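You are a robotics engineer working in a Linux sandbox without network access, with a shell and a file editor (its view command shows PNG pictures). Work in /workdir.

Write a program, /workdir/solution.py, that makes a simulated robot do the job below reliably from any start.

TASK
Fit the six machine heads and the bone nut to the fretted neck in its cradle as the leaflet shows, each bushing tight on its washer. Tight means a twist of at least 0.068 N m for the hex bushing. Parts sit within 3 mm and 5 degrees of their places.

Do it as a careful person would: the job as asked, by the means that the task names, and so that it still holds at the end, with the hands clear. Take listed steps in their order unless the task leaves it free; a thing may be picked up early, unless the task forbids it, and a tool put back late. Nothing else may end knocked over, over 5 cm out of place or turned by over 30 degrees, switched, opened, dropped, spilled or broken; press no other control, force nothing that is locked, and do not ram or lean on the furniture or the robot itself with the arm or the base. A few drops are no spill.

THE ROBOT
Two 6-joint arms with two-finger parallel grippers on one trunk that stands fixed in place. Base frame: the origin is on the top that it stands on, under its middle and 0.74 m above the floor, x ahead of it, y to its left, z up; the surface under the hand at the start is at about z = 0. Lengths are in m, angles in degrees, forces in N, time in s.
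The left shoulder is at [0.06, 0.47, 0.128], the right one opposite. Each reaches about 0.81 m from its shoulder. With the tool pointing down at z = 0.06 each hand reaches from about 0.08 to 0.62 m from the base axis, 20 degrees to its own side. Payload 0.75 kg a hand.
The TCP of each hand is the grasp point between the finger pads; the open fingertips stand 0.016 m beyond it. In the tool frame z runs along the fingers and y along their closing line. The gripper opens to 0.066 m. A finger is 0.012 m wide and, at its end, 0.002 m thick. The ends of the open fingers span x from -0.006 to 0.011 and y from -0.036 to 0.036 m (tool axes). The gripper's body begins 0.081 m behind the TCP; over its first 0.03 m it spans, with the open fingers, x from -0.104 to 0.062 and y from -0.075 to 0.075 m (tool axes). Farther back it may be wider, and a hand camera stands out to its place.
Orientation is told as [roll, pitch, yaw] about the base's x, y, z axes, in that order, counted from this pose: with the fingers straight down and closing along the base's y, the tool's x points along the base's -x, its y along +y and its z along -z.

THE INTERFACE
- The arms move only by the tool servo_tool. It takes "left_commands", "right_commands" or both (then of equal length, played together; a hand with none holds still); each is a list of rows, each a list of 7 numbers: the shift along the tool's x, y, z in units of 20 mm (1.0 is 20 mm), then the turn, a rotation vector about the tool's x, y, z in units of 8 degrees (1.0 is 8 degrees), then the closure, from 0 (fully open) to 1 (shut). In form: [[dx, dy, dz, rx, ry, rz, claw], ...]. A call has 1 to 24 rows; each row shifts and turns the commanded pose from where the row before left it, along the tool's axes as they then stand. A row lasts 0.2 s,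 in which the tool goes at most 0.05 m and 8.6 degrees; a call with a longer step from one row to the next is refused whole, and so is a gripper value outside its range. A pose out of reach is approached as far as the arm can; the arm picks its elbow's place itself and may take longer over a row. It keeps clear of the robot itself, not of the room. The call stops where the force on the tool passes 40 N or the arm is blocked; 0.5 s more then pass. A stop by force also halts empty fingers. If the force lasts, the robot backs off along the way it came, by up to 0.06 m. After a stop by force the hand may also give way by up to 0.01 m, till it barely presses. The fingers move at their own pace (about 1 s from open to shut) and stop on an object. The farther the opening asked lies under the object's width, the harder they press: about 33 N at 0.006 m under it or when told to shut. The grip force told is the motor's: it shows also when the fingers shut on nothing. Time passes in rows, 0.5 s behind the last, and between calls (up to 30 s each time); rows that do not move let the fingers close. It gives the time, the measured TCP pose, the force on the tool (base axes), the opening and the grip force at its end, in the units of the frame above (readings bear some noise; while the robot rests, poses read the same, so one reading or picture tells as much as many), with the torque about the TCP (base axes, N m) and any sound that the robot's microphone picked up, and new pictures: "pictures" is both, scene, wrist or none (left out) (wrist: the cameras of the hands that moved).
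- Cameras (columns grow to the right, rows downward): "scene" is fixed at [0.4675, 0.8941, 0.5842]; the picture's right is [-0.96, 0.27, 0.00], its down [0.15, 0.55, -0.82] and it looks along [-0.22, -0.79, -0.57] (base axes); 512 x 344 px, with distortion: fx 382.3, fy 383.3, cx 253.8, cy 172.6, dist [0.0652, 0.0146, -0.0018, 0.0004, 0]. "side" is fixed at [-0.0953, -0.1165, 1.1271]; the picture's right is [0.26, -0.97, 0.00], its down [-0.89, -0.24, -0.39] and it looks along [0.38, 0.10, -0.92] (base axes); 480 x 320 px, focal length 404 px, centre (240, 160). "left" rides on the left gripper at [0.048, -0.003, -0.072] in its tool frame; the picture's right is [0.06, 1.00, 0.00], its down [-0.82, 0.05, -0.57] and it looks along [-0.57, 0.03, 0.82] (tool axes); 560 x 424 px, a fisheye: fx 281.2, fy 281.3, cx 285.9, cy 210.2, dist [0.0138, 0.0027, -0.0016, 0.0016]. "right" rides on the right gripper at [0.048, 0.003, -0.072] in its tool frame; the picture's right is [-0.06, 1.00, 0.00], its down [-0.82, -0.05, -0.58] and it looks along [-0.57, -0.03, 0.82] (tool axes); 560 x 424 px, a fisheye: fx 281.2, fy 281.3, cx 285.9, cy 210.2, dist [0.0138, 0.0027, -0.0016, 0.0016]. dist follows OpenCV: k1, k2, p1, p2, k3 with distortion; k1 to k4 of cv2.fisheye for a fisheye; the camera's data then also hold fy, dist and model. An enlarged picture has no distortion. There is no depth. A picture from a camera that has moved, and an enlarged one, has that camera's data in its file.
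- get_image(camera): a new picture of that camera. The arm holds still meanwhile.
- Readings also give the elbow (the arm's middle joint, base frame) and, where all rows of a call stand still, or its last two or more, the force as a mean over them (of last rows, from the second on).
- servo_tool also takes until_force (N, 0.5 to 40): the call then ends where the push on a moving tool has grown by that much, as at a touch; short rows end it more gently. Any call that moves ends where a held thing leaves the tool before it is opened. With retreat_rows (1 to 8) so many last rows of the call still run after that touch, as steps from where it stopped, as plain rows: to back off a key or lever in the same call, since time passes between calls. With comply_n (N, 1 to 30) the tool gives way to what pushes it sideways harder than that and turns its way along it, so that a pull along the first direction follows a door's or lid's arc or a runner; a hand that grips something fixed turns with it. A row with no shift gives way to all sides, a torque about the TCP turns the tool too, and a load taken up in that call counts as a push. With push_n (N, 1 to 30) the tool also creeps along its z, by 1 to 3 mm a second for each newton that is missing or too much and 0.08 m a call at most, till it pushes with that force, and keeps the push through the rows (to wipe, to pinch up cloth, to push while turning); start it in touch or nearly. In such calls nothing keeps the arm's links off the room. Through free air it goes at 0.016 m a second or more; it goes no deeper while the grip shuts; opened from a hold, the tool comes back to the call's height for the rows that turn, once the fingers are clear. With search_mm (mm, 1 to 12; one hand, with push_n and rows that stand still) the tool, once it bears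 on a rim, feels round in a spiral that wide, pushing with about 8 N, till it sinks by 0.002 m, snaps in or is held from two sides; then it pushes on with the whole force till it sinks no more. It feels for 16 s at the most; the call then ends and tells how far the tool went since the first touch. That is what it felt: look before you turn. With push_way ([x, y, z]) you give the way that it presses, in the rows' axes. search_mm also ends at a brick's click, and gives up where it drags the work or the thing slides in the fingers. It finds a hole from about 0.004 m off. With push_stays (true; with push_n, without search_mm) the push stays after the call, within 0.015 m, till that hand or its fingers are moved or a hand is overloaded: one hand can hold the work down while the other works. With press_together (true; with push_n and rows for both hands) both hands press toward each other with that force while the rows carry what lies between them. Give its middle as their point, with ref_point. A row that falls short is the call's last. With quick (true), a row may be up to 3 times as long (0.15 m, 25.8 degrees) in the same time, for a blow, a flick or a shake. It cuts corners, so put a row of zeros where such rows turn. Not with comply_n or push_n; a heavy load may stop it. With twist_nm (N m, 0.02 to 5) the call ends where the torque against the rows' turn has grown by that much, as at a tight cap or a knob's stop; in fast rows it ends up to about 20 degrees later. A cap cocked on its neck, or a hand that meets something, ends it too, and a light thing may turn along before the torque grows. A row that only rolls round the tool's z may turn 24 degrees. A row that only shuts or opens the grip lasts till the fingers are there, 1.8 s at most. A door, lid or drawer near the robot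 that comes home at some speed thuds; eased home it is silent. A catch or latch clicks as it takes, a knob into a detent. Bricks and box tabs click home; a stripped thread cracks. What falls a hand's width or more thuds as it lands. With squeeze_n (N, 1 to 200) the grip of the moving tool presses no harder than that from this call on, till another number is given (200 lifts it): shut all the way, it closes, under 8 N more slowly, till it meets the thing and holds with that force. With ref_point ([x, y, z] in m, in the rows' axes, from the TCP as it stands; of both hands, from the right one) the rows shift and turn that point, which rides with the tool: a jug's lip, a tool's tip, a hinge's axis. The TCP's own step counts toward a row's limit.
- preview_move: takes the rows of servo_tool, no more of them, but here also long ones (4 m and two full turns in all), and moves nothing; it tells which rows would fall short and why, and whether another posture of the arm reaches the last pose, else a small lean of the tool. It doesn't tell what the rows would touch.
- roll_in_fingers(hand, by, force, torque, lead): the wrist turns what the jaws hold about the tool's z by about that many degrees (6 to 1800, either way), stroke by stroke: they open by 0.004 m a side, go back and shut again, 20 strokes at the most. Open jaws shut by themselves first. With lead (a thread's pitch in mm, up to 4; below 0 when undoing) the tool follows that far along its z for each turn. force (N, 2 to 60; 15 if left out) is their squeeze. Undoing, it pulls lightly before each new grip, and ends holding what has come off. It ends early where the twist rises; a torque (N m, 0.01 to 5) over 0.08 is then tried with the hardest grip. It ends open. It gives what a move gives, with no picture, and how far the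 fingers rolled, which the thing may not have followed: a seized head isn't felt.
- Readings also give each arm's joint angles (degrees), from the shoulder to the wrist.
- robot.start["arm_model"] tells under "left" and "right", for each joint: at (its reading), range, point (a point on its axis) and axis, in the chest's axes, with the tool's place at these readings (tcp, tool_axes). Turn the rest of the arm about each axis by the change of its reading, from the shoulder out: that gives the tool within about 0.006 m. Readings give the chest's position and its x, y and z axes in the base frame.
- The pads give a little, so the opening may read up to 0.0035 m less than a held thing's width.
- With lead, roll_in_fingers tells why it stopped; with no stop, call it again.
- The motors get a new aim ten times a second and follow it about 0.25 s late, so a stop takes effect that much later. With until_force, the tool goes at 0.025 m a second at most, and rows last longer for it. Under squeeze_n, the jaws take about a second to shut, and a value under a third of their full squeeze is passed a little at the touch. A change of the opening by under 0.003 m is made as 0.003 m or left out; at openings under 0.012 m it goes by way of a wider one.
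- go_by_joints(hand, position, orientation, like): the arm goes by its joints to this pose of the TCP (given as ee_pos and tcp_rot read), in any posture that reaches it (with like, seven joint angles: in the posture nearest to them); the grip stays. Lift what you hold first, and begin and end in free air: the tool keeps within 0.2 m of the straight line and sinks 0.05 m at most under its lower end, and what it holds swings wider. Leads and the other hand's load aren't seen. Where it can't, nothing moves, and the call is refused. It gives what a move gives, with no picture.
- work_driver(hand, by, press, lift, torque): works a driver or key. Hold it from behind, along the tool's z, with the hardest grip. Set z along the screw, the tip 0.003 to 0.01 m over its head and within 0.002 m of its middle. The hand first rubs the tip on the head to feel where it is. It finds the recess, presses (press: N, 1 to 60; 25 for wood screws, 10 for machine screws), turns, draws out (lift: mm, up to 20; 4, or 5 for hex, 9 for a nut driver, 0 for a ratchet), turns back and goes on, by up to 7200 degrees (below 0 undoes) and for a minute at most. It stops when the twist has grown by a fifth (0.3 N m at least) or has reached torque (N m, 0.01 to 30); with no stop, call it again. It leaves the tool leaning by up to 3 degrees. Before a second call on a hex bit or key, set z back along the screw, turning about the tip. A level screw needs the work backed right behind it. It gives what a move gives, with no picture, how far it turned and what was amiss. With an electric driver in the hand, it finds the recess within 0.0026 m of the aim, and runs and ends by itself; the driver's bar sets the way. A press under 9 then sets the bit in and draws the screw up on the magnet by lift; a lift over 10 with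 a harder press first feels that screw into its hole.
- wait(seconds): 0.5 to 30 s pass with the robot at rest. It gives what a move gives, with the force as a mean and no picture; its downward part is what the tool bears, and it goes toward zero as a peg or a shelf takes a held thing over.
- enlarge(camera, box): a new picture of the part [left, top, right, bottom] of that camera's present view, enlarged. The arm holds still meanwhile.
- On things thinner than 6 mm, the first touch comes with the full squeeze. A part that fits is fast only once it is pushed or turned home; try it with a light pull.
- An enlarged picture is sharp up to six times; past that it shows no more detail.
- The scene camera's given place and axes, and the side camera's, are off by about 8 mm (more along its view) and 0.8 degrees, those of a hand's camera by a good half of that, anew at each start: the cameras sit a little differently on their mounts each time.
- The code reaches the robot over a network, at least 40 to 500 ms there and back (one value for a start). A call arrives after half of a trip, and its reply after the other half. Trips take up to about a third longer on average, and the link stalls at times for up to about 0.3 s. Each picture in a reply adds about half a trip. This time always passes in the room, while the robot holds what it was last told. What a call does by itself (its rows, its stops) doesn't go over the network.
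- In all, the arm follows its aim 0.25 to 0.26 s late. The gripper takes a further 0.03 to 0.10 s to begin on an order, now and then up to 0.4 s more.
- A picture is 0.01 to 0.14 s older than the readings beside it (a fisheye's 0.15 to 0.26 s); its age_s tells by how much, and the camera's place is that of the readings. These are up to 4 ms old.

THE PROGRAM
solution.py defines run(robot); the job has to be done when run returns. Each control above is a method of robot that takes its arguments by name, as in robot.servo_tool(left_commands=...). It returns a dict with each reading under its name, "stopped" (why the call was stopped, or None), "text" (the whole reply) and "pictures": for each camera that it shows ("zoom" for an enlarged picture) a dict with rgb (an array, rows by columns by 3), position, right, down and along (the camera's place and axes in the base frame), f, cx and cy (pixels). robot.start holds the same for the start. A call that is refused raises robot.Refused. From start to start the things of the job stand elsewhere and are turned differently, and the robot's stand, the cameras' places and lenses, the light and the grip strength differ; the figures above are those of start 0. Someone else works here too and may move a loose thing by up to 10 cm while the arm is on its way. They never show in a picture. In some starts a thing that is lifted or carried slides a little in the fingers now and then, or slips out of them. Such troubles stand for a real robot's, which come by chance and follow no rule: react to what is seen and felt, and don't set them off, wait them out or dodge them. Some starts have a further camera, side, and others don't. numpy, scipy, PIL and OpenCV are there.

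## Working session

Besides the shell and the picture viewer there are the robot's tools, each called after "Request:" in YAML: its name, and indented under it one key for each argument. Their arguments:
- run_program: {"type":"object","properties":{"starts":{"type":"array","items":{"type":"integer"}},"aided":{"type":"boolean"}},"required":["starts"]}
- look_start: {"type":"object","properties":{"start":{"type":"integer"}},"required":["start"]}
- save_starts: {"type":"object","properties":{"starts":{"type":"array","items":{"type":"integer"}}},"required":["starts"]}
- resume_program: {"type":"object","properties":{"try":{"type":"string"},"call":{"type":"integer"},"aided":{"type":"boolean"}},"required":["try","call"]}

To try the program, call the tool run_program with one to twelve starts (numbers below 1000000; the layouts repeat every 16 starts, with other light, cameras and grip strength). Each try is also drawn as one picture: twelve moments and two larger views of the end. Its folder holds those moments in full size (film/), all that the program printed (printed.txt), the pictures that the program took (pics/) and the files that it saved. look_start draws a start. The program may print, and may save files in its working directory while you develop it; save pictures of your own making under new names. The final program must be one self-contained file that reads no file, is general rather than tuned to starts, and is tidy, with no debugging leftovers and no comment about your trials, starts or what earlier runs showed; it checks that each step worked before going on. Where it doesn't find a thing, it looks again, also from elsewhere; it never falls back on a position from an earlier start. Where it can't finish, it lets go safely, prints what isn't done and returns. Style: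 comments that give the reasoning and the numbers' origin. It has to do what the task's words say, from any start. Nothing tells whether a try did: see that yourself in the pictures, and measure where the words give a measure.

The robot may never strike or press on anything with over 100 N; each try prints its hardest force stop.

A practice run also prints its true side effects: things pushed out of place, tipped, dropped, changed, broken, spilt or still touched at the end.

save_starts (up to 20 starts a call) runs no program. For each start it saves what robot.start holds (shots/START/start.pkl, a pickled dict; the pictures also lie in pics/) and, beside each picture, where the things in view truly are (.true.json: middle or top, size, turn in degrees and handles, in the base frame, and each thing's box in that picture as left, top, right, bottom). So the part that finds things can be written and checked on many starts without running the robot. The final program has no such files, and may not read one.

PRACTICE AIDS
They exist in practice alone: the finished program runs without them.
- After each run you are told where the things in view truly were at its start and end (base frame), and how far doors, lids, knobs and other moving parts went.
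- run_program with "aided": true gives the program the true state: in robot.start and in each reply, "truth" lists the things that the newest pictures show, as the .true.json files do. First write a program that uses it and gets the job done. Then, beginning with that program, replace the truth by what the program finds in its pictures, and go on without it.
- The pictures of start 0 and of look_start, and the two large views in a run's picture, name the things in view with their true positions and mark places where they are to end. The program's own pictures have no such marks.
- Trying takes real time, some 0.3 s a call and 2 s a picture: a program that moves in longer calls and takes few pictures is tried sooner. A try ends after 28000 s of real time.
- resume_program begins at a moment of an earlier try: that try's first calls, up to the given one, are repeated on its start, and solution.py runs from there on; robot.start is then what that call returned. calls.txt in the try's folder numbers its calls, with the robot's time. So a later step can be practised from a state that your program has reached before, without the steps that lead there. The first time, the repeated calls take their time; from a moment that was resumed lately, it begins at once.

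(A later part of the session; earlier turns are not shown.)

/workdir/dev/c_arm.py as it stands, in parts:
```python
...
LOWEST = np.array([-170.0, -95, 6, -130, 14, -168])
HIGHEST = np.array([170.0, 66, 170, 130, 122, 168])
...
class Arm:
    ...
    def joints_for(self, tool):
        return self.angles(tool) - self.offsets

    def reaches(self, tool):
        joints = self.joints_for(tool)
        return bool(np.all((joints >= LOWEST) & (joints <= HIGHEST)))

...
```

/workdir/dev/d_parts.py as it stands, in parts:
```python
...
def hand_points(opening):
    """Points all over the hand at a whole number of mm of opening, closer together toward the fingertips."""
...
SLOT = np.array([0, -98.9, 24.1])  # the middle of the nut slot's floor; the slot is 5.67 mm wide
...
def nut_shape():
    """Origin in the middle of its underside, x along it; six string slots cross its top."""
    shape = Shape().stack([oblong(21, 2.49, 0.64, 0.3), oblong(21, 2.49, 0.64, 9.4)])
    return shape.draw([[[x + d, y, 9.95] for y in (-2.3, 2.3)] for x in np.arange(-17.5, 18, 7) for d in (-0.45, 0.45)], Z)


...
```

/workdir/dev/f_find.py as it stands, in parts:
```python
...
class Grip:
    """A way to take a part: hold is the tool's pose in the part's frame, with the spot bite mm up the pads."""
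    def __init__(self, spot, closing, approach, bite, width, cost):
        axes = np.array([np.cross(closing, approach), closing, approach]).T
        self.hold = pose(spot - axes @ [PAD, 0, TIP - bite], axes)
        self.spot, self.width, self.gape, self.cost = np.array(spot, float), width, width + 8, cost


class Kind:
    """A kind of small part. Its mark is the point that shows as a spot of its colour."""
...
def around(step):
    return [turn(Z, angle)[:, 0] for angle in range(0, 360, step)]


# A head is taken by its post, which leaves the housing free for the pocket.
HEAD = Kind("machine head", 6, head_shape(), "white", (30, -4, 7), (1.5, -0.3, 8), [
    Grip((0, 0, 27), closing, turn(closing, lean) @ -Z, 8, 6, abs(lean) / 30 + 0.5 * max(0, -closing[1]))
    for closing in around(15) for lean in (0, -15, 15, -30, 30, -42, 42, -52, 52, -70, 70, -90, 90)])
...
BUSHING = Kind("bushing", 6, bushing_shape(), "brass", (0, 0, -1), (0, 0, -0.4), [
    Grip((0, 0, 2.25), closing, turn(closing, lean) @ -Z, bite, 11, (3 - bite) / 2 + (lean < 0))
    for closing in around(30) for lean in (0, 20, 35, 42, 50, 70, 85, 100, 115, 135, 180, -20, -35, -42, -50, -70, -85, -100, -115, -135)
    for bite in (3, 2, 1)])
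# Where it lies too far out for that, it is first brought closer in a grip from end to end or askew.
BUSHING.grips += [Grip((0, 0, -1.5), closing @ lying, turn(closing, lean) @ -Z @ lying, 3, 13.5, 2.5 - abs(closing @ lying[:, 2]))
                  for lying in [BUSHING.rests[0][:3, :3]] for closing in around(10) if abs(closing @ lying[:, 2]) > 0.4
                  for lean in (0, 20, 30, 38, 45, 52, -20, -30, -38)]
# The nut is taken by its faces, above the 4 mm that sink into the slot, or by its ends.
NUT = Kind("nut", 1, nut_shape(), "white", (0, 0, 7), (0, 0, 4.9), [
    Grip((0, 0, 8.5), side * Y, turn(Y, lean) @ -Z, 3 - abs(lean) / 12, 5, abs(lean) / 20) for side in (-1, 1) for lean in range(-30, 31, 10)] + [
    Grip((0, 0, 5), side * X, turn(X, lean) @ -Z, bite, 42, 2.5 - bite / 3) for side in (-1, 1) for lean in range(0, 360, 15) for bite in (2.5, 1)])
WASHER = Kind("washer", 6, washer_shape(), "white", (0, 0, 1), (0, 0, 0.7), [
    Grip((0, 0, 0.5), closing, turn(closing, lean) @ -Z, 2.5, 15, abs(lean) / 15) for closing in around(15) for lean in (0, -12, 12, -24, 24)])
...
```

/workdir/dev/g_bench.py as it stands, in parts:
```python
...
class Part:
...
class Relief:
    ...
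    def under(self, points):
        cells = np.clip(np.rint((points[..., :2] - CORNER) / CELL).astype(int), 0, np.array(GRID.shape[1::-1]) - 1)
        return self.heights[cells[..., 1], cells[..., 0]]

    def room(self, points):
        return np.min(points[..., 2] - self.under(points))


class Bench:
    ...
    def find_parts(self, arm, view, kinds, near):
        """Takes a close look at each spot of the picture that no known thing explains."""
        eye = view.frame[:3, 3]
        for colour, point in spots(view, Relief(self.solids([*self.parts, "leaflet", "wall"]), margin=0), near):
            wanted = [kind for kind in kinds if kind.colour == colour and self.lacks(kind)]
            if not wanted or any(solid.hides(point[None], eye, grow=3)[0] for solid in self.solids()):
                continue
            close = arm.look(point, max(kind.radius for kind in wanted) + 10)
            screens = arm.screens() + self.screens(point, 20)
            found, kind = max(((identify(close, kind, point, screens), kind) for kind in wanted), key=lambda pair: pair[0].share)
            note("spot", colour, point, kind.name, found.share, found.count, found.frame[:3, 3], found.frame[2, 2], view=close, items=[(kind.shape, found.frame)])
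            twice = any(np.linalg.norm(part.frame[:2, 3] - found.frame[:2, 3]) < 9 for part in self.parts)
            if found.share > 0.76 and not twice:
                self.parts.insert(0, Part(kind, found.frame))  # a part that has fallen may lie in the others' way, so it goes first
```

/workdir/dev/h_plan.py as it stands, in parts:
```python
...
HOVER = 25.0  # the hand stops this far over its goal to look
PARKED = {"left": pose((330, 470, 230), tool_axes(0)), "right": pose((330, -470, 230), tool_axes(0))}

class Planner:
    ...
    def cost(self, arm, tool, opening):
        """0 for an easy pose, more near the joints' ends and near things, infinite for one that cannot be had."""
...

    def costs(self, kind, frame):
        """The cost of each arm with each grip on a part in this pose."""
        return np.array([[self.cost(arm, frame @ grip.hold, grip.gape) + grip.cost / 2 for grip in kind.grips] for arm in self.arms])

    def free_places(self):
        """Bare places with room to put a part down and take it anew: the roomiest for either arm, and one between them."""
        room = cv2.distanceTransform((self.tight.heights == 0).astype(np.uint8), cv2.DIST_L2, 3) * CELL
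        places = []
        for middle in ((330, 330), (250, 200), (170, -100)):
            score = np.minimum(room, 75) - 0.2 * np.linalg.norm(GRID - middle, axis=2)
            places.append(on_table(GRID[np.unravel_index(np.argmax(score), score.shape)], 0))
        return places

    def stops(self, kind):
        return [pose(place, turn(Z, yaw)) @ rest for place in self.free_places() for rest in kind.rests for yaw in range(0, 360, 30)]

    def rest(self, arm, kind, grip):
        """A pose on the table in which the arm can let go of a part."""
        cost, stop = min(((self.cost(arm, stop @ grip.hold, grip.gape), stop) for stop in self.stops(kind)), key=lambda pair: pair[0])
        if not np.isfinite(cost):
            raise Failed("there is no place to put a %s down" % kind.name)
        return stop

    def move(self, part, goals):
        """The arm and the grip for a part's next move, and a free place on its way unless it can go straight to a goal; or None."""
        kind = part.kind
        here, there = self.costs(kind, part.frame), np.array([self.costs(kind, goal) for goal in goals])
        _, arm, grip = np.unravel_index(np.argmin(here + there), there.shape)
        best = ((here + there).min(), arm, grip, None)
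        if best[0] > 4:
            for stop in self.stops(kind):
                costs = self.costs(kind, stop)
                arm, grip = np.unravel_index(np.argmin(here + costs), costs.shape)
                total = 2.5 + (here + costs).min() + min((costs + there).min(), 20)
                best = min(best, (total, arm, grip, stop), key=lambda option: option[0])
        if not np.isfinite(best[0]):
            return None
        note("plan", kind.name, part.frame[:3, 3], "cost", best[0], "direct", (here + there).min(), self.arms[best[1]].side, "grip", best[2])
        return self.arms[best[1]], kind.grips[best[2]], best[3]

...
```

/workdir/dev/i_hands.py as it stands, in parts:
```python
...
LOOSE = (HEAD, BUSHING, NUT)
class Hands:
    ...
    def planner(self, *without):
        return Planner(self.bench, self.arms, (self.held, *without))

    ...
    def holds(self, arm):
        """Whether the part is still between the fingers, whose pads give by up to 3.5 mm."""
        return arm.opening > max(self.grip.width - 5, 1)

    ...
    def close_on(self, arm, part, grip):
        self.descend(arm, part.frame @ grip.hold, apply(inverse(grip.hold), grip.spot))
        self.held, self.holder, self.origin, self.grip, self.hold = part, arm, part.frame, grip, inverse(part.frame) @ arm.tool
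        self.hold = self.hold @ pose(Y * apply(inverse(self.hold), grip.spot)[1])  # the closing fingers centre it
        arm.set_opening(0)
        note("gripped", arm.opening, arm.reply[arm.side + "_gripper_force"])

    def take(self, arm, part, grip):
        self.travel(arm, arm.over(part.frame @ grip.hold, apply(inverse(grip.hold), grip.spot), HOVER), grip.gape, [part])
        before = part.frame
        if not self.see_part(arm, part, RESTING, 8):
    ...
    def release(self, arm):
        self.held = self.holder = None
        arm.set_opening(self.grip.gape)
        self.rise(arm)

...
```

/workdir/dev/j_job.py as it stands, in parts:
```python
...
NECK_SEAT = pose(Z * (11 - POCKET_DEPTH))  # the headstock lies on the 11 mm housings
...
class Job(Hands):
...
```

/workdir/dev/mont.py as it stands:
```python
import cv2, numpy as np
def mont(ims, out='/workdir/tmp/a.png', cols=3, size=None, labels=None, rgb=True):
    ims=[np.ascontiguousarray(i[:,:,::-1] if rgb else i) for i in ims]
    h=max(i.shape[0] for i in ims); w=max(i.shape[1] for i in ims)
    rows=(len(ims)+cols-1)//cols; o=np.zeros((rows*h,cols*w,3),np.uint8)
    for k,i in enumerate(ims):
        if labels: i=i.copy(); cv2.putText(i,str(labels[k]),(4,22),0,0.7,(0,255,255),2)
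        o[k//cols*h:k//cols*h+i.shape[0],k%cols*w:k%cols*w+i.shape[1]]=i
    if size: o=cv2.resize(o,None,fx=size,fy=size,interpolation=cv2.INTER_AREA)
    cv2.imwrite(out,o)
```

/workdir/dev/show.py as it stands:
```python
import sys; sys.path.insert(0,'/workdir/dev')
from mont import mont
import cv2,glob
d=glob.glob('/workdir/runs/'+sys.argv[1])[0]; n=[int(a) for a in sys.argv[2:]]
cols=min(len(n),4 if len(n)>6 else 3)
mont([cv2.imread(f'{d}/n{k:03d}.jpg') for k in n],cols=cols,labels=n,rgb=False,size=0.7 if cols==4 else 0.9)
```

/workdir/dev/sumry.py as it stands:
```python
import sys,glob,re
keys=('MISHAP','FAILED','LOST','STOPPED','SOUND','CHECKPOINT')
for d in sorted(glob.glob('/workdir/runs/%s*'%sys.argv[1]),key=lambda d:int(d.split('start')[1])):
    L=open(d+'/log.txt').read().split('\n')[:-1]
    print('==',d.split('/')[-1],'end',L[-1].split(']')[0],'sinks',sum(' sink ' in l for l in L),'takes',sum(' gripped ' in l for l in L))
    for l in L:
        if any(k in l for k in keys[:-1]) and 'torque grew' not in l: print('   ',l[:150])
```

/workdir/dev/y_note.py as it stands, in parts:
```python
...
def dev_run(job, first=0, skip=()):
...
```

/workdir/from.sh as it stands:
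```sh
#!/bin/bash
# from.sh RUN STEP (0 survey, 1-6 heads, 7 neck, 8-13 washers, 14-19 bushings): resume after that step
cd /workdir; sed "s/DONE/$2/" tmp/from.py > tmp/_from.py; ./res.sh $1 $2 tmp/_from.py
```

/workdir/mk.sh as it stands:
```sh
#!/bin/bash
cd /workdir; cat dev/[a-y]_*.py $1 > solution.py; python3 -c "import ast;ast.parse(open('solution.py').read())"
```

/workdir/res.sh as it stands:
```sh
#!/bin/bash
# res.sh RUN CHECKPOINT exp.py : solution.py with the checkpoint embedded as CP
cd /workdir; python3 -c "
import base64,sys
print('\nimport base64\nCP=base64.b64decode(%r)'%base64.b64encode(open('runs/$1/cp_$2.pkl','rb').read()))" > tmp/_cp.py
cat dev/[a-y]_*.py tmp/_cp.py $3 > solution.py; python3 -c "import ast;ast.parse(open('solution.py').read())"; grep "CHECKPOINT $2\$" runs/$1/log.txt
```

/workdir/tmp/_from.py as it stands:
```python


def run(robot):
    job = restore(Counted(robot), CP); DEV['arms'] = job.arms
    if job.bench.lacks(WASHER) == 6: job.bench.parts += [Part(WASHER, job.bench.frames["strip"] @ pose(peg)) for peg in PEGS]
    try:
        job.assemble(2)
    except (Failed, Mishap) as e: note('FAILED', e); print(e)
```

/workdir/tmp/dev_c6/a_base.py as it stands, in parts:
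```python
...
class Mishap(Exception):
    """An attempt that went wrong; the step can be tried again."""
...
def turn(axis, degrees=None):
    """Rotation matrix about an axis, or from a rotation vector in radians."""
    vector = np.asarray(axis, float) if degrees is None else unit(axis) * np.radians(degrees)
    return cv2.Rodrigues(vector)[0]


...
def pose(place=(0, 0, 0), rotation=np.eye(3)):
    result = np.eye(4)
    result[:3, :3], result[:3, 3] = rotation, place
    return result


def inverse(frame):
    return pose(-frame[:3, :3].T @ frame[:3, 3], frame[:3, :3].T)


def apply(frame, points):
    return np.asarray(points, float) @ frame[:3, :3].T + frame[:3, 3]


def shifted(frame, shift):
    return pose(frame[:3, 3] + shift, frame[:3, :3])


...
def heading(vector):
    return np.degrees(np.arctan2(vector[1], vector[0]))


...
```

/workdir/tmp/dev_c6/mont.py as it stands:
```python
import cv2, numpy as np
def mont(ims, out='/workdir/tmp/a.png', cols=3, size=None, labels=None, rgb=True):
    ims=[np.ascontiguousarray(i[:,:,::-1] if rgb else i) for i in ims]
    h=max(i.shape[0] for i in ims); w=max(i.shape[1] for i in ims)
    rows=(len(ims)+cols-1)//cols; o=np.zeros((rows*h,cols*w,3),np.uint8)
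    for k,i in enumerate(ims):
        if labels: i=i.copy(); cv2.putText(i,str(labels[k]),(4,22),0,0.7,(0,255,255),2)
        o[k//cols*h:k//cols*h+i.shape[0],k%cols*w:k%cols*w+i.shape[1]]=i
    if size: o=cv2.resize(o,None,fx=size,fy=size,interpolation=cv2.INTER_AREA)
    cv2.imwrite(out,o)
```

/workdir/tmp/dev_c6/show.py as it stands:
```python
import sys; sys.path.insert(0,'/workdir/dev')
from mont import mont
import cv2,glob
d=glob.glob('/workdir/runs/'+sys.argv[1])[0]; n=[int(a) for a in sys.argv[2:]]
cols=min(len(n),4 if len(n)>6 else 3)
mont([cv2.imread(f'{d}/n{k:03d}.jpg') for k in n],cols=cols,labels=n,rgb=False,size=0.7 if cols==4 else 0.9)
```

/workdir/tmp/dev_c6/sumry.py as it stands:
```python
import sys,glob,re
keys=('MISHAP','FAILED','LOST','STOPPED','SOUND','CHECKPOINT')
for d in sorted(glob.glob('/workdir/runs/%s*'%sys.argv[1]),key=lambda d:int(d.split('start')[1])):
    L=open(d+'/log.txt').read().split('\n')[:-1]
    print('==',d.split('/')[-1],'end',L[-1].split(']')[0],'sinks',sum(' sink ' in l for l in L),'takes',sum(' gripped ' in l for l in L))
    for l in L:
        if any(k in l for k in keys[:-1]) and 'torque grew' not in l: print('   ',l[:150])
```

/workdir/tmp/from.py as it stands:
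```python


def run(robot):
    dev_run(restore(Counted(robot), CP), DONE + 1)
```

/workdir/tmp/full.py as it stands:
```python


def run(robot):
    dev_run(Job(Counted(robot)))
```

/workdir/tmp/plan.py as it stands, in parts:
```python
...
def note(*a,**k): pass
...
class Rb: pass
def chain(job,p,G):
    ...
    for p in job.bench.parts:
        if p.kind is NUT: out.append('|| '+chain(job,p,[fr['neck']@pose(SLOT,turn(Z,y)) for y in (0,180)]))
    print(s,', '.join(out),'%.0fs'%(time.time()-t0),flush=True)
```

```bash
cd /workdir; cat > tmp/t9.py <<'E'
exec(open('/workdir/tmp/plan.py').read().split('for s in map')[0])
def load(s):
    r=Rb(); r.start=pickle.load(open(f'shots/{s}/start.pkl','rb')); job=Job(r)
    f=sorted(glob.glob(f'runs/*_start{s}/bench.pkl')+glob.glob(f'runs/*_start{s}/cp_survey.pkl'))
    d=pickle.load(open(f[-1],'rb')); K={k.name:k for k in LOOSE}
    fr,parts=(d[0],d[1]) if 'bench' in f[-1] else (d[1],[(p['kind'],p['frame']) for p in d[2] if p['kind'] in K])
    job.bench.frames=fr; job.bench.parts=[Part(K[n],f) for n,f in parts if n!='machine head']; return job
if __name__=='__main__':
  for s,xy in ((7,(662,138)),(9,(690,276)),(11,(661,162)),(12,(606,183)),(3,(682,384)),(5,(710,182))):
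    job=load(s); p=min(job.bench.parts,key=lambda p:np.linalg.norm(p.frame[:2,3]-xy)); pl=job.planner(p); arm=job.left
    why={}
    best=[]
    for k,g in enumerate(BUSHING.grips):
        t=p.frame@g.hold
        if t[2,2]>-0.55 or abs(t[2,1])>0.36: continue
        j=arm.joints_for(t); sp=np.minimum(j-LOWEST,HIGHEST-j); room=pl.tight.room(apply(t,hand_points(round(g.gape))))
        w=('J%d'%np.argmin(sp) if sp.min()<0 else '')+('room' if room<0.8 else '')+('hover' if not arm.reaches(shifted(t,Z*25)) else ''); why[w]=why.get(w,0)+1
        if sp.min()>=0: P=apply(t,hand_points(round(g.gape))); i=np.argmin(P[:,2]-pl.tight.under(P)); best.append((round(room,1),k,P[i].round(),pl.tight.under(P[i]).round()))
    print(s,p.frame[:3,3],'axis',heading(p.frame[:3,2]).round(),'bearing',heading(p.frame[:3,3]-arm.shoulder).round(),'dist',np.linalg.norm((p.frame[:3,3]-arm.shoulder)[:2]).round(),why,'leaflet',job.bench.frames['leaflet'][:2,3].round(),'wall',job.bench.frames.get('wall',pose())[0,3].round()); print('    ',sorted(best,key=lambda b:-b[0])[:3])
E
python3 tmp/t9.py
```

```text
[('machine head', 312, 4), ('bushing', 954, 2), ('nut', 110, 3), ('washer', 120, 2)] 810
7 [661.55 137.59   4.97] axis -151.0 bearing -29.0 dist 687.0 {'J1roomhover': 163, 'J2hover': 25, 'J1hover': 1, 'J2roomhover': 32, 'room': 38, 'J5hover': 1, 'J5roomhover': 6, 'J4roomhover': 14, 'roomhover': 1, 'J1room': 1} leaflet [560.  16.] wall 768.0
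     [(np.float64(-0.6), 749, array([651., 135.,  -1.]), np.float64(0.0)), (np.float64(-0.6), 758, array([652., 133.,  -1.]), np.float64(0.0)), (np.float64(-0.6), 767, array([653., 131.,  -1.]), np.float64(0.0))]
9 [690.04 276.31   5.55] axis -55.0 bearing -17.0 dist 659.0 {'J1roomhover': 148, 'J2roomhover': 59, 'room': 51, '': 1, 'roomhover': 2, 'J4roomhover': 13, 'J5roomhover': 8} leaflet [538. 130.] wall 748.0
     [(np.float64(1.2), 299, array([681., 270.,   1.]), np.float64(0.0)), (np.float64(0.7), 946, array([684., 266.,   1.]), np.float64(0.0)), (np.float64(0.6), 298, array([682., 269.,   1.]), np.float64(0.0))]
11 [660.61 162.1    4.92] axis 0.0 bearing -27.0 dist 675.0 {'J4roomhover': 14, 'J1roomhover': 162, 'J2roomhover': 59, 'room': 39, 'J5roomhover': 8} leaflet [539. 112.] wall 754.0
     [(np.float64(-0.4), 884, array([670., 169.,  -0.]), np.float64(0.0)), (np.float64(-0.4), 893, array([668., 171.,  -0.]), np.float64(0.0)), (np.float64(-0.4), 902, array([667., 172.,  -0.]), np.float64(0.0))]
12 [605.9  183.18   5.5 ] axis 44.0 bearing -28.0 dist 617.0 {'J1roomhover': 109, 'J2roomhover': 45, 'room': 99, 'roomhover': 3, 'J4roomhover': 17, 'J5roomhover': 8, 'J3roomhover': 1} leaflet [517. 120.] wall 751.0
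     [(np.float64(0.7), 820, array([593., 187.,   1.]), np.float64(0.0)), (np.float64(0.7), 829, array([592., 185.,   1.]), np.float64(0.0)), (np.float64(0.7), 838, array([592., 183.,   1.]), np.float64(0.0))]
3 [682.06 383.54   6.25] axis 83.0 bearing -8.0 dist 628.0 {'J1roomhover': 115, 'J2roomhover': 39, 'J4roomhover': 16, 'room': 73, '': 22, 'hover': 1, 'J2hover': 6, 'J5hover': 2, 'J5roomhover': 6, 'J3roomhover': 1, 'roomhover': 1} leaflet [552. 150.] wall 761.0
     [(np.float64(1.5), 798, array([671., 389.,   1.]), np.float64(0.0)), (np.float64(1.5), 807, array([670., 387.,   2.]), np.float64(0.0)), (np.float64(1.5), 910, array([671., 389.,   1.]), np.float64(0.0))]
5 [709.81 182.29   4.78] axis -155.0 bearing -24.0 dist 711.0 {'J1roomhover': 194, 'J2roomhover': 48, 'J1room': 1, 'room': 19, 'J5roomhover': 9, 'J4roomhover': 11} leaflet [555. 131.] wall 757.0
     [(np.float64(-1.2), 769, array([701., 175.,  -1.]), np.float64(0.0)), (np.float64(-19.3), 770, array([582., 267., -19.]), np.float64(0.0)), (np.float64(-19.6), 779, array([570., 244., -20.]), np.float64(0.0))]
```

```bash
cd /workdir; python3 - <<'E'
def sub(path, old, new):
    s=open(path).read(); assert s.count(old)==1, (path, old, s.count(old)); open(path,'w').write(s.replace(old,new))
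s=open('dev/f_find.py').read()
a=s.index('# Where it lies too far out'); b=s.index('WASHER = Kind')
s=s[:a]+'''# Where it lies too far out for that, it is first brought closer in a grip from end to end or askew.
BUSHING.grips += [grip for closing in around(10) for along in [abs(closing @ BUSHING.rests[0][:3, 2])] if along > 0.15
                  for grip in low_grips(BUSHING.rests[0], (0, 0, 0.5 - 2 * along), closing, 13.5, 2.5 + 4 * along * (1 - along))]
# The nut is taken by its faces, above the 4 mm that sink into the slot; one that has fallen over is turned up by its ends.
NUT = Kind("nut", 1, nut_shape(), "white", (0, 0, 7), (0, 0, 4.9), [
    Grip((0, 0, 8.5), side * Y, turn(Y, lean) @ -Z, 3 - abs(lean) / 12, 5, abs(lean) / 20) for side in (-1, 1) for lean in range(-30, 31, 10)])
NUT.grips += [grip for rest in NUT.rests for angle, width in ((0, 42), (90, 10), (180, 42), (270, 10))
              for grip in low_grips(rest, (0, 0, 5), turn(Z, angle) @ rest[:3, 0], width, 2)]
'''+s[b:]
s=s.replace('''# A head is taken by its post''','''def low_grips(rest, spot, closing, width, cost):
    """Leaning grips on a part in one of its rests, each raised till the fingertips' lower corner clears the table by 1.3 mm."""
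    for lean in (0, 20, 30, 37, 42, 47, 52, -20, -30, -37, -42, -47, -52):
        point = apply(rest, spot)
        point[2] = max(point[2], 1.3 + 5 * abs(np.sin(np.radians(lean))) + 3 * np.cos(np.radians(lean)))
        yield Grip(apply(inverse(rest), point), closing @ rest[:3, :3], turn(closing, lean) @ -Z @ rest[:3, :3], 3, width, cost + abs(lean) / 60)


# A head is taken by its post''')
open('dev/f_find.py','w').write(s)
sub('dev/h_plan.py','''        cost, stop = min(((self.cost(arm, stop @ grip.hold, grip.gape), stop) for stop in self.stops(kind)), key=lambda pair: pair[0])''',
'''        cost, stop = min(((self.cost(arm, shifted(stop @ grip.hold, Z * DROP), grip.gape), stop) for stop in self.stops(kind)), key=lambda pair: pair[0])''')
sub('dev/h_plan.py','''PARKED =''','''DROP = 4.0  # a part may be let go this far over the table
PARKED =''')
s=open('dev/h_plan.py').read()
a=s.index('    def costs(self'); b=s.index('    def free_places')
s=s[:a]+'''    def costs(self, kind, frame, wanted=None):
        """The cost of each arm with each grip on a part in this pose; where wanted is given, only of those finite in it."""
        costs = np.zeros((2, len(kind.grips))) if wanted is None else np.where(np.isfinite(wanted), 0, np.inf)
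        for arm, k in np.argwhere(costs == 0):
            costs[arm, k] = self.cost(self.arms[arm], frame @ kind.grips[k].hold, kind.grips[k].gape) + kind.grips[k].cost / 2
        return costs

'''+s[b:]
a=s.index('        kind = part.kind\n        here'); b=s.index('        if not np.isfinite(best[0])')
s=s[:a]+'''        kind, lowest = part.kind, apply(part.frame, part.kind.hull)[:, 2].min()
        here = self.costs(kind, shifted(part.frame, -Z * lowest * (lowest < 4)))  # what is seen that near the table lies on it
        there = np.min([self.costs(kind, goal, here) for goal in goals], axis=0)
        best = ((here + there).min(), *np.unravel_index(np.argmin(here + there), here.shape), None)
        if best[0] > 4:
            there = np.min([self.costs(kind, goal) for goal in goals], axis=0)
            for stop in self.stops(kind):
                first = here + self.costs(kind, shifted(stop, Z * DROP), here)
                if 2.5 + first.min() < best[0]:
                    total = 2.5 + first.min() + min((there + self.costs(kind, stop, there)).min(), 20 - 5 * stop[2, 2])
                    best = min(best, (total, *np.unravel_index(np.argmin(first), first.shape), stop), key=lambda option: option[0])
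'''+s[b:]
s=s.replace('''note("plan", kind.name, part.frame[:3, 3], "cost", best[0], "direct", (here + there).min(),''','''note("plan", kind.name, part.frame[:3, 3], "cost", best[0], "direct" if best[3] is None else "via",''')
open('dev/h_plan.py','w').write(s)
sub('dev/i_hands.py','''        """Whether the part is still between the fingers, whose pads give by up to 3.5 mm."""
        return arm.opening > max(self.grip.width - 5, 1)''','''        """Whether a part is between the fingers; those that miss a washer shut on its peg, of 11 mm at most."""
        return arm.opening > (11.5 if self.held.kind is WASHER else 1.5)''')
sub('dev/i_hands.py','''        note("gripped", arm.opening, arm.reply[arm.side + "_gripper_force"])
''','''        note("gripped", arm.opening, arm.reply[arm.side + "_gripper_force"])
        if not self.holds(arm):
            self.release(arm)
            raise Mishap("the fingers missed the %s" % part.kind.name)
''')
sub('dev/f_find.py','self.spot, self.width, self.gape, self.cost = np.array(spot, float), width, width + 8, cost','self.spot, self.gape, self.cost = np.array(spot, float), width + 8, cost')
sub('tmp/plan.py','''        if p.kind is NUT: out.append(''','''        if p.kind is NUT:
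          f0=p.frame; print([r[2,2].round(1) for r in NUT.rests]) if s==0 else 0
          for rest in NUT.rests: p.frame=pose(f0[:3,3]*[1,1,0],turn(Z,heading(f0[:3,0])-heading(rest[:3,0])))@rest; out.append(''')
E
python3 -c "
import pickle; s=pickle.load(open('shots/0/start.pkl','rb')); print(s['arm_model']['left']['range'])"
(python3 tmp/plan.py 0 1 2 3 4 5 6 7 > tmp/p1.txt 2>&1 &) ; python3 tmp/plan.py 8 9 10 11 12 13 14 15; sleep 10; cat tmp/p1.txt
```

```text
[[-175.0, 175.0], [-104.0, 70.0], [0.0, 0.0], [2.0, 178.0], [-175.0, 175.0], [-105.0, 126.0], [-175.0, 175.0]]
[('machine head', 312, 4), ('bushing', 1162, 2), ('nut', 170, 3), ('washer', 120, 2)] 810
8 l143, l91, l78, l156, l0, l130, ||, l283, l613, l625 l613[183. 419.], l613, l614, l613, || l28 l18, || l4, || l132 l156 l18 8s
9 l130, l117, l91, l0, l156, l78, ||, l283, l749 l613[690. 276.], l980 l613[141.  16.], l613, l615 l613[557. 239.], r621 l613[502. -62.], || l14 l52, || l3, || l118 l155 l52 20s
10 l117, l0, l143, l26, l84, l143, ||, l613, l283, l291 l611[498.  40.], l613, l613, l613, || l51, || l3, || l155 l18 7s
11 l65, l26, l65, l52, l65, l78, ||, l283, l611, l1022 l613[661. 162.], l611, l625 l613[509. -40.], l613, || l64 l17, || r4, || r125 l157 l155 l52 11s
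12 l91, l117, l156, l130, l81, ||, l283, l968 l613[606. 183.], l613, l615 l613[329. 189.], l613, l283, || l60 l18, || l5, || l164 l155 l52 13s
13 l156, l26, l65, l52, l106, l26, ||, l608, l613, l621 l608[539. 186.], l285 l613[273. 180.], l611, l622 l613[679. 312.], || l53 l52, || l3, || l157 l155 l52 17s
14 l91, l0, l65, l26, l2, l26, ||, l614, l613, l618 l613[569. 205.], l283, l618 l613[566. 407.], l621 l613[577. 295.], || l18, || l3, || l155 l52 18s
15 l156, l26, l156, l69, l156, l78, ||, l621 l613[431.   4.], l618 l608[250. 235.], l618 l613[157. 121.], l295 l611[636. 368.], l608, l613, || l28 l18, || l12, || l132 l155 l51 20s
[('machine head', 312, 4), ('bushing', 1162, 2), ('nut', 170, 3), ('washer', 120, 2)] 810
[np.float64(0.0), np.float64(1.0), np.float64(-1.0)]
0 l156, l121, l117, l78, l65, l39, ||, l614, l613, l626 l613[643. 220.], l614, l615 l614[551. 236.], l614, || l17, || l3, || l118 l155 l52 12s
1 l117, l65, l105, l0, l78, l52, ||, l613, l613, l613, l613, l613, l613, || l40 l52, || l8, || l144 l155 l52 4s
2 l156, l92, l130, l143, l117, l26, ||, l613, l613, l615 l613[390. 137.], l626 l613[518. 118.], l614, l613, || l14 l52, || l3, || l118 l155 l52 13s
3 l65, l143, l92, l104, l156, l104, ||, l283, l283, l618 l613[225. 274.], l283, l1020 l613[682. 384.], l613, || r52, || l3, || r156 r18 13s
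4 l56, l0, l130, l13, l78, l93, ||, l283, l615 l613[369. 183.], l613, l283, l283, r621 l613[ 508. -103.], || l18, ||  NONE, ||  NONE 11s
5 l156, l91, l65, l143, l156, l143, ||, r611, l626 l613[597. 168.], l613, l1017 l613[710. 182.], l613, l613, || l14 l52, || l3, || l118 l155 l52 11s
6 l52, l130, l65, l13, l156, l158, ||, l618 l613[356. 278.], l615 l613[580. 239.], l283, l613, l618 l613[181. 169.], l613, || l21 l52, || r9, || l125 l155 l18 18s
7 l156, l78, l117, l130, l132, l143, ||, l613, l1095, l615 l613[187.  31.], l621 l613[110. 312.], l621 l614[238. 447.], l613, || l21 l52, || l4, || l125 l155 l52 21s
```

```bash
cd /workdir; cat > tmp/t10.py <<'E'
__name__='x'
exec(open('/workdir/tmp/t9.py').read())
job=load(4); p=[p for p in job.bench.parts if p.kind is NUT][0]; f0=p.frame; rest=NUT.rests[1]
p.frame=pose(f0[:3,3]*[1,1,0],turn(Z,heading(f0[:3,0])-heading(rest[:3,0])))@rest
pl=job.planner(p); print(p.frame[:3,3],heading(p.frame[:3,0]),{k:v[:3,3] for k,v in job.bench.frames.items()})
for arm in job.arms:
    why={};best=[]
    for k,g in enumerate(NUT.grips):
        t=p.frame@g.hold
        if t[2,2]>-0.55 or abs(t[2,1])>0.36: continue
        j=arm.joints_for(t); sp=np.minimum(j-LOWEST,HIGHEST-j); room=pl.tight.room(apply(t,hand_points(round(g.gape))))
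        w=('J%d'%np.argmin(sp) if sp.min()<0 else '')+('room' if room<0.8 else '')+('hover' if not arm.reaches(shifted(t,Z*25)) else ''); why[w]=why.get(w,0)+1
        if sp.min()>=0: P=apply(t,hand_points(round(g.gape))); i=np.argmin(P[:,2]-pl.tight.under(P)); best.append((round(room,1),k,P[i].round(),pl.tight.under(P[i]).round()))
    print(why); print('    ',sorted(best,key=lambda b:-b[0])[:4])
E
python3 tmp/t10.py; python3 - <<'E'
import json,glob
for s in range(16):
    for f in glob.glob(f'/workdir/shots/{s}/pics/*.true.json'):
        n=[t for t in json.load(open(f)) if 'nut' in t['name'] and 'bone' in t['name']] if isinstance(json.load(open(f)),list) else [t for t in json.load(open(f))['things'] if 'bone' in t['name']]
        if n: print(s,n[0]['centre'],n[0]['yaw'],n[0]['tilt'],end=' | '); break
E
```

```text
[('machine head', 312, 4), ('bushing', 1162, 2), ('nut', 170, 3), ('washer', 120, 2)] 810
[552.94 138.5   -0.3 ] -111.95968524656185 {'nest': array([296.92,  49.18,  27.  ]), 'neck': array([431.02,  25.91,  -0.44]), 'strip': array([481.62, 252.5 ,   1.51]), 'leaflet': array([549.57, 126.59,  -0.59]), 'wall': array([755.09, 150.02,  -0.04])}
{'room': 29, 'J2roomhover': 7, 'J1roomhover': 19, 'roomhover': 3, 'J4roomhover': 15, 'J4room': 1}
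     [(np.float64(0.5), 70, array([549., 113.,   8.]), np.float64(7.0)), (np.float64(0.5), 102, array([549., 113.,   8.]), np.float64(7.0)), (np.float64(-2.7), 67, array([549., 113.,   5.]), np.float64(7.0)), (np.float64(-3.8), 69, array([549., 113.,   7.]), np.float64(11.0))]
{'J1roomhover': 65, 'J2roomhover': 4, 'J4roomhover': 5}
     []
0 [0.093, -0.011, 0.005] 179.0 0 | 1 [0.125, 0.094, 0.005] -167.0 0 | 2 [0.281, 0.234, 0.005] -89.0 0 | 3 [0.448, 0.128, 0.005] -90.0 0 | 4 [0.505, 0.04, 0.005] 128.0 0 | 5 [0.476, 0.12, 0.005] -28.0 0 | 6 [0.451, -0.01, 0.005] -33.0 0 | 7 [0.544, 0.131, 0.005] 18.0 0 | 8 [0.506, 0.047, 0.005] -102.0 0 | 9 [0.423, 0.101, 0.005] 2.0 0 | 10 [0.481, 0.099, 0.005] 9.0 0 | 11 [0.492, -0.109, 0.005] -160.0 0 | 12 [0.648, 0.346, 0.005] 70.0 0 | 13 [0.395, 0.068, 0.005] -81.0 0 | 14 [0.336, 0.275, 0.005] 2.0 0 | 15 [0.588, 0.231, 0.005] 21.0 0 | 
```

```bash
cd /workdir; python3 - <<'E'
def sub(path, old, new):
    s=open(path).read(); assert s.count(old)==1, (path, old, s.count(old)); open(path,'w').write(s.replace(old,new))
sub('dev/g_bench.py','''            if found.share > 0.76 and not twice:''','''            if found.share > (0.76 if kind is HEAD else 0.85) and not twice:  # a plain shape fits other things more easily''')
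E
cat > tmp/t10.py <<'E'
__name__='x'
exec(open('/workdir/tmp/t9.py').read())
import json
for s in range(16):
    job=load(s); p=[p for p in job.bench.parts if p.kind is NUT][0]
    for f in glob.glob(f'/workdir/shots/{s}/pics/*.true.json'):
        d=json.load(open(f)); n=[t for t in (d if isinstance(d,list) else d['things']) if 'bone' in t['name']]
        if n: break
    c=np.array(n[0]['centre'])*1000; old=p.frame[:3,3]; p.frame=pose(c*[1,1,0],turn(Z,n[0]['yaw']+90)); fr=job.bench.frames; fr['neck']=fr['nest']@NECK_SEAT
    job.bench.parts=[p]
    print(s,(old-c)[:2].round(),chain(job,p,[fr['neck']@pose(SLOT,turn(Z,y)) for y in (0,180)]),end=' | ')
E
python3 tmp/t10.py; ./mk.sh tmp/full.py
```

```text
[('machine head', 312, 4), ('bushing', 1162, 2), ('nut', 170, 3), ('washer', 120, 2)] 810
0 [296. 215.] l94 | 1 [-8.  1.] l9 | 2 [ 6. -1.] l3 | 3 [2. 2.] l3 | 4 [48. 99.] r6 | 5 [ 5. -3.] l3 | 6 [ 1. -5.] r9 | 7 [5. 5.] l4 | 8 [1. 8.] l2 | 9 [ 1. -2.] l3 | 10 [-3.  2.] l3 | 11 [ 3. -3.] r3 | 12 [ 2. -1.] l5 | 13 [1. 1.] l3 | 14 [1. 1.] l3 | 15 [4. 4.] l12 | 
```

Request:
run_program:
  starts: [16,19,21,23]

```text
start 16: the program ran to its end; ended at 628 s after 378 calls; force stops 0; side effects: none; picture: runs/027_start16/film.png
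truly, at the start (base frame, m): fretted maple neck middle [0.416, -0.225, 0.014], turned -88.0 degrees; slotted bone nut middle [0.093, -0.011, 0.005], turned 179.0 degrees; machine head middle [0.268, 0.453, 0.02], turned -42.0 degrees; dished washer middle [0.447, 0.347, 0.018], turned -90.0 degrees; machine head middle [0.271, 0.231, 0.02], turned 109.0 degrees; dished washer middle [0.447, 0.313, 0.018], turned -90.0 degrees; machine head middle [0.375, 0.199, 0.02], turned 161.0 degrees; dished washer middle [0.447, 0.279, 0.018], turned -90.0 degrees; machine head middle [0.289, 0.293, 0.02], turned 32.0 degrees; dished washer middle [0.447, 0.245, 0.018], turned -90.0 degrees; machine head middle [0.628, 0.414, 0.02], turned 7.0 degrees; dished washer middle [0.447, 0.211, 0.018], turned -90.0 degrees; machine head middle [0.206, 0.298, 0.02], turned -131.0 degrees; dished washer middle [0.447, 0.177, 0.018], turned -90.0 degrees; hex bushing middle [0.612, 0.224, 0.005], turned -87.0 degrees; hex bushing middle [0.552, 0.236, 0.005], turned 71.0 degrees
truly, at the end (base frame, m): fretted maple neck middle [0.416, -0.225, 0.014], turned -88.0 degrees; slotted bone nut middle [0.093, -0.011, 0.005], turned 179.0 degrees; machine head middle [0.275, 0.455, 0.01], turned 29.0 degrees; dished washer middle [0.447, 0.347, 0.018], turned -90.0 degrees; machine head middle [0.264, 0.049, 0.042], turned 90.0 degrees; dished washer middle [0.447, 0.313, 0.018], turned -90.0 degrees; machine head middle [0.33, 0.046, 0.042], turned -90.0 degrees; machine head middle [0.264, 0.089, 0.042], turned 90.0 degrees; dished washer middle [0.447, 0.245, 0.018], turned -90.0 degrees; machine head middle [0.264, 0.008, 0.042], turned 90.0 degrees; dished washer middle [0.447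, 0.211, 0.018], turned -90.0 degrees; machine head middle [0.33, 0.006, 0.042], turned -90.0 degrees; dished washer middle [0.447, 0.177, 0.018], turned -90.0 degrees; hex bushing middle [0.612, 0.224, 0.005], turned -87.0 degrees; hex bushing middle [0.552, 0.236, 0.005], turned 71.0 degrees; hex bushing middle [0.643, 0.221, 0.005], turned 105.0 degrees
FAILED machine head 6 a machine head is not in sight

start 19: the program ran to its end; ended at 3008 s after 2114 calls; force stops 0; side effects: none; picture: runs/027_start19/film.png
truly, at the start (base frame, m): fretted maple neck middle [0.406, -0.261, 0.014], turned -90.0 degrees; slotted bone nut middle [0.448, 0.128, 0.005], turned -91.0 degrees; machine head middle [0.322, 0.205, 0.02], turned -32.0 degrees; dished washer middle [0.457, 0.355, 0.018], turned -90.0 degrees; machine head middle [0.607, 0.221, 0.02], turned -120.0 degrees; dished washer middle [0.457, 0.321, 0.018], turned -90.0 degrees; machine head middle [0.164, 0.313, 0.02], turned 38.0 degrees; dished washer middle [0.457, 0.287, 0.018], turned -90.0 degrees; machine head middle [0.59, 0.347, 0.02], turned 96.0 degrees; dished washer middle [0.457, 0.253, 0.018], turned -90.0 degrees; machine head middle [0.445, 0.432, 0.02], turned 99.0 degrees; dished washer middle [0.457, 0.219, 0.018], turned -90.0 degrees; machine head middle [0.292, 0.392, 0.02], turned -172.0 degrees; dished washer middle [0.457, 0.185, 0.018], turned -90.0 degrees; hex bushing middle [0.681, 0.378, 0.005], turned -98.0 degrees; hex bushing middle [0.347, 0.317, 0.005], turned 159.0 degrees
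truly, at the end (base frame, m): fretted maple neck middle [0.296, -0.197, 0.048], turned -90.0 degrees; slotted bone nut middle [0.295, -0.051, 0.062], turned -90.0 degrees; machine head middle [0.328, 0.086, 0.043], turned -93.0 degrees; dished washer middle [0.315, 0.088, 0.049], turned -95.0 degrees; machine head middle [0.328, 0.046, 0.042], turned -91.0 degrees; dished washer middle [0.275, 0.088, 0.048], turned 110.0 degrees; machine head middle [0.328, 0.006, 0.043], turned -93.0 degrees; machine head middle [0.262, 0.01, 0.042], turned 87.0 degrees; machine head middle [0.262, 0.05, 0.042], turned 87.0 degrees; dished washer middle [0.315, 0.008, 0.049], turned -114.0 degrees; machine head middle [0.262, 0.09, 0.042], turned 88.0 degrees; dished washer middle [0.275, 0.008, 0.048], turned -115.0 degrees; hex bushing middle [0.275, 0.008, 0.047], turned 44.0 degrees; hex bushing middle [0.315, 0.088, 0.047], turned 103.0 degrees; hex bushing middle [0.315, 0.048, 0.046], turned -50.0 degrees; hex bushing middle [0.315, 0.008, 0.047], turned 42.0 degrees
done

start 21: the program ran to its end; ended at 62 s after 34 calls; force stops 0; side effects: none; picture: runs/027_start21/film.png
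truly, at the start (base frame, m): fretted maple neck middle [0.42, -0.253, 0.014], turned -92.0 degrees; slotted bone nut middle [0.476, 0.12, 0.005], turned -28.0 degrees; machine head middle [0.279, 0.281, 0.02], turned 42.0 degrees; dished washer middle [0.48, 0.372, 0.018], turned -88.0 degrees; machine head middle [0.354, 0.195, 0.02], turned 43.0 degrees; dished washer middle [0.481, 0.338, 0.018], turned -88.0 degrees; machine head middle [0.125, 0.24, 0.02], turned 95.0 degrees; dished washer middle [0.482, 0.304, 0.018], turned -88.0 degrees; machine head middle [0.299, 0.199, 0.02], turned 7.0 degrees; dished washer middle [0.483, 0.271, 0.018], turned -88.0 degrees; machine head middle [0.226, 0.2, 0.02], turned 113.0 degrees; dished washer middle [0.484, 0.237, 0.018], turned -88.0 degrees; machine head middle [0.372, 0.304, 0.02], turned -99.0 degrees; hex bushing middle [0.517, 0.089, 0.005], turned 54.0 degrees; hex bushing middle [0.441, 0.287, 0.005], turned 67.0 degrees; hex bushing middle [0.506, 0.494, 0.005], turned 103.0 degrees
truly, at the end (base frame, m): fretted maple neck middle [0.42, -0.253, 0.014], turned -92.0 degrees; slotted bone nut middle [0.476, 0.12, 0.005], turned -28.0 degrees; machine head middle [0.279, 0.281, 0.02], turned 42.0 degrees; dished washer middle [0.48, 0.372, 0.018], turned -88.0 degrees; machine head middle [0.354, 0.195, 0.02], turned 43.0 degrees; dished washer middle [0.481, 0.338, 0.018], turned -88.0 degrees; machine head middle [0.125, 0.24, 0.02], turned 95.0 degrees; dished washer middle [0.482, 0.304, 0.018], turned -88.0 degrees; machine head middle [0.299, 0.199, 0.02], turned 7.0 degrees; dished washer middle [0.483, 0.271, 0.018], turned -88.0 degrees; machine head middle [0.226, 0.2, 0.02], turned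 113.0 degrees; dished washer middle [0.484, 0.237, 0.018], turned -88.0 degrees; machine head middle [0.372, 0.304, 0.02], turned -99.0 degrees; dished washer middle [0.485, 0.203, 0.018], turned -88.0 degrees; hex bushing middle [0.517, 0.089, 0.005], turned 54.0 degrees; hex bushing middle [0.441, 0.287, 0.005], turned 67.0 degrees
FAILED finding the parts not in sight: nest

start 23: the program ran to its end; ended at 2256 s after 1566 calls; force stops 0; side effects: none; picture: runs/027_start23/film.png
truly, at the start (base frame, m): fretted maple neck middle [0.432, -0.206, 0.014], turned -90.0 degrees; slotted bone nut middle [0.543, 0.131, 0.005], turned 18.0 degrees; machine head middle [0.209, 0.386, 0.02], turned 180.0 degrees; dished washer middle [0.457, 0.355, 0.018], turned -90.0 degrees; machine head middle [0.541, 0.432, 0.02], turned 57.0 degrees; dished washer middle [0.457, 0.321, 0.018], turned -90.0 degrees; machine head middle [0.424, 0.444, 0.02], turned -100.0 degrees; dished washer middle [0.457, 0.287, 0.018], turned -90.0 degrees; machine head middle [0.35, 0.283, 0.02], turned -50.0 degrees; dished washer middle [0.457, 0.253, 0.018], turned -90.0 degrees; machine head middle [0.158, 0.246, 0.02], turned 17.0 degrees; dished washer middle [0.457, 0.219, 0.018], turned -90.0 degrees; machine head middle [0.33, 0.214, 0.02], turned -125.0 degrees; dished washer middle [0.457, 0.185, 0.018], turned -90.0 degrees; hex bushing middle [0.584, 0.289, 0.005], turned 32.0 degrees; hex bushing middle [0.105, 0.31, 0.005], turned -111.0 degrees
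truly, at the end (base frame, m): fretted maple neck middle [0.298, -0.198, 0.047], turned -90.0 degrees; slotted bone nut middle [0.297, -0.052, 0.061], turned 90.0 degrees; machine head middle [0.33, 0.006, 0.042], turned -93.0 degrees; machine head middle [0.264, 0.01, 0.042], turned 87.0 degrees; machine head middle [0.329, 0.045, 0.042], turned -94.0 degrees; machine head middle [0.264, 0.09, 0.042], turned 86.0 degrees; machine head middle [0.264, 0.05, 0.042], turned 87.0 degrees; dished washer middle [0.317, 0.008, 0.048], turned 107.0 degrees; machine head middle [0.329, 0.086, 0.042], turned -93.0 degrees; hex bushing middle [0.277, 0.048, 0.046], turned 71.0 degrees; hex bushing middle [0.317, 0.008, 0.046], turned 146.0 degrees; red nut driver middle [0.506, -0.293, 0.031], turned -96.0 degrees; bushing board middle [0.476, 0.27, 0.01], turned -90.0 degrees; neck cradle middle [0.297, -0.194, 0.023], turned -90.0 degrees; care tray middle [0.447, 0.801, 0.014], turned -90.0 degrees; leaflet middle [0.645, -0.189, 0.133], turned -91.0 degrees
done
```

```bash
cd /workdir
python3 dev/sumry.py 027; cut -c1-200 runs/027_start21/log.txt | head -30
```

```text
== 027_start16 end [376 622 sinks 5 takes 6
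    [167 261] MISHAP the fingers missed the machine head
    [170 264] MISHAP a machine head is no longer where it was
    [376 622] FAILED machine head 6 a machine head is not in sight
== 027_start19 end [2112 3002 sinks 33 takes 27
    [531 712] MISHAP a bushing has been moved
    [821 1165] MISHAP a bushing does not come tight
    [906 1279] MISHAP a bushing does not come tight
    [994 1391] MISHAP a bushing does not come tight
    [1082 1514] MISHAP a bushing does not come tight
    [1167 1631] MISHAP a bushing does not come tight
    [1253 1748] MISHAP a bushing does not come tight
    [1530 2184] MISHAP a bushing has shifted in the fingers
    [1799 2604] MISHAP a bushing does not come tight
    [1896 2723] MISHAP a nut has shifted in the fingers
    [1951 2803] MISHAP the nut does not sit in its slot
    [2048 2909] MISHAP a nut has shifted in the fingers
== 027_start21 end [31 54 sinks 0 takes 0
    [31 54] FAILED finding the parts not in sight: nest
== 027_start23 end [1564 2249 sinks 23 takes 23
    [104 170] MISHAP a machine head is no longer where it was
    [1082 1554] MISHAP a bushing does not come tight
    [1171 1669] MISHAP a bushing does not come tight
    [1254 1783] MISHAP a bushing does not come tight
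[7 8] lookout #1
[9 11] lookout #2
[9 11] large nest 0.53 0.80 [299.44  46.67  29.89] -4.34 [(47, 0.8)]
[11 14] lookout #3
[11 14] large nest 0.53 0.80 [299.44  46.67  29.89] -4.34 [(47, 0.8)]
[13 17] lookout #4
[13 17] large nest 0.54 0.70 [298.8   63.46  28.56] -3.52 [(63, 0.7)]
[15 20] lookout #5
[15 20] large nest 0.54 0.70 [298.8   63.46  28.56] -3.52 [(63, 0.7)]
[17 24] lookout #6
[17 24] large nest 0.54 0.69 [297.71  67.83  31.99] -3.11 [(68, 0.69)]
[19 27] lookout #7
[19 27] large nest 0.54 0.68 [296.01  67.33  30.88] -3.43 [(67, 0.68)]
[21 31] lookout #8
[21 31] large nest 0.54 0.67 [296.39  67.61  31.41] -3.71 [(68, 0.67)]
[23 36] lookout #9
[23 36] large nest 0.59 0.63 [293.82  63.6   25.49] -3.86 [(64, 0.63)]
[25 41] lookout #10
[25 41] large nest 0.59 0.63 [293.92  63.42  25.57] -4.02 [(63, 0.63)]
[27 45] lookout #11
[27 45] large nest 0.59 0.63 [293.92  63.42  25.57] -4.02 [(63, 0.63)]
[29 50] lookout #12
[29 50] large nest 0.59 0.62 [293.84  63.34  25.48] -4.08 [(63, 0.62)]
[31 54] lookout #13
[31 54] large nest 0.59 0.61 [293.86  63.59  24.85] -4.12 [(64, 0.61)]
[31 54] FAILED finding the parts not in sight: nest
```

```bash
cd /workdir; ls -l --time-style=full-iso runs/027_start19/{n001.jpg,n100.jpg,n200.jpg,n300.jpg,log.txt} runs/027_start21/log.txt runs/027_start16/log.txt runs/027_start23/log.txt | cut -c24-; python3 dev/show.py 027_start21 1 2 3 4 5 9; sed -n '/^\[15[0-9] /,/^\[18[0-9] /p' runs/027_start16/log.txt | cut -c1-200 | head -30
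```

```text
t 15603 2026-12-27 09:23:02.174245624 +0000 runs/027_start16/log.txt
t 65319 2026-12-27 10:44:00.367061925 +0000 runs/027_start19/log.txt
t 67966 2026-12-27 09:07:01.404639202 +0000 runs/027_start19/n001.jpg
t 82348 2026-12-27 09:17:53.182111663 +0000 runs/027_start19/n100.jpg
t 83018 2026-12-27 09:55:11.939608343 +0000 runs/027_start19/n200.jpg
t 72554 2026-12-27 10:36:27.156203628 +0000 runs/027_start19/n300.jpg
t  1147 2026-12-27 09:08:05.929633596 +0000 runs/027_start21/log.txt
t 49951 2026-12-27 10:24:22.228714017 +0000 runs/027_start23/log.txt
[150 240] descend [-1.7 -1.1  6.5] [0.4 2.  3.1] -> [ 0.4  -0.92  3.62] 0.75
[153 242] sink 5.00 [ 0.5 -0.4  6.3  0. ] [ 0.7 -0.4  5.4  2.1] [-0.2  0.7  0.7  0.3]
[154 242] see 0.93 218 moved [0.01 0.05 0.1 ] [ 0.16  0.02 -0.04] #61
[154 242] in hand True [ 0.31  0.67 -0.11] [ 0.04 -0.83 -0.93]
[154 242] sunk 4.35 [ 0.16 -0.79  0.74] 0.67
[157 246] see 0.94 435 moved [-0.45  0.18 -0.84] [-0.34  0.15 -0.02] #62
[158 246] see 0.90 345 moved [-0.08 -0.16 -0.59] [-0.06 -0.81 -0.05] #63
[158 246] SEATED head [-0.21 -0.37  0.49] [0.01 0.23 0.36]
[158 246] CHECKPOINT 3
[158 246] plan machine head [257.54 442.34  -0.59] cost 0.44 direct left grip 0
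[160 251] see 0.88 365 moved [ 0.36  2.6  -0.06] [-0.17  0.28 -0.01] #64
[164 257] descend [ 4.6 -5.3  8.6] [-3.5 -1.2  1.7] [-0.7 -0.2  2.6] -> [-0.19 -0.34  0.52] 2.64
[165 258] gripped 0.00 22.90
[167 261] MISHAP the fingers missed the machine head
[168 262] plan machine head [257.8  444.88  -0.58] cost 0.42 direct left grip 26
[170 264] see 0.31 354 moved [ 0.4  -0.18 -0.4 ] [ 0.88 -1.35 -2.98] #65
[170 264] MISHAP a machine head is no longer where it was
[173 270] lookout #66
[174 270] spot white [262.56 460.17   6.  ] machine head 0.39 273 [257.16 460.27  15.27] -0.25 #67
[175 270] spot white [288.19 476.24   6.  ] machine head 0.67 258 [251.36 466.47  14.48] -0.12 #68
[177 277] lookout #69
[178 277] spot white [284.72 481.99   6.  ] machine head 0.55 272 [252.64 466.54  11.04] -0.16 #70
[180 285] lookout #71
```

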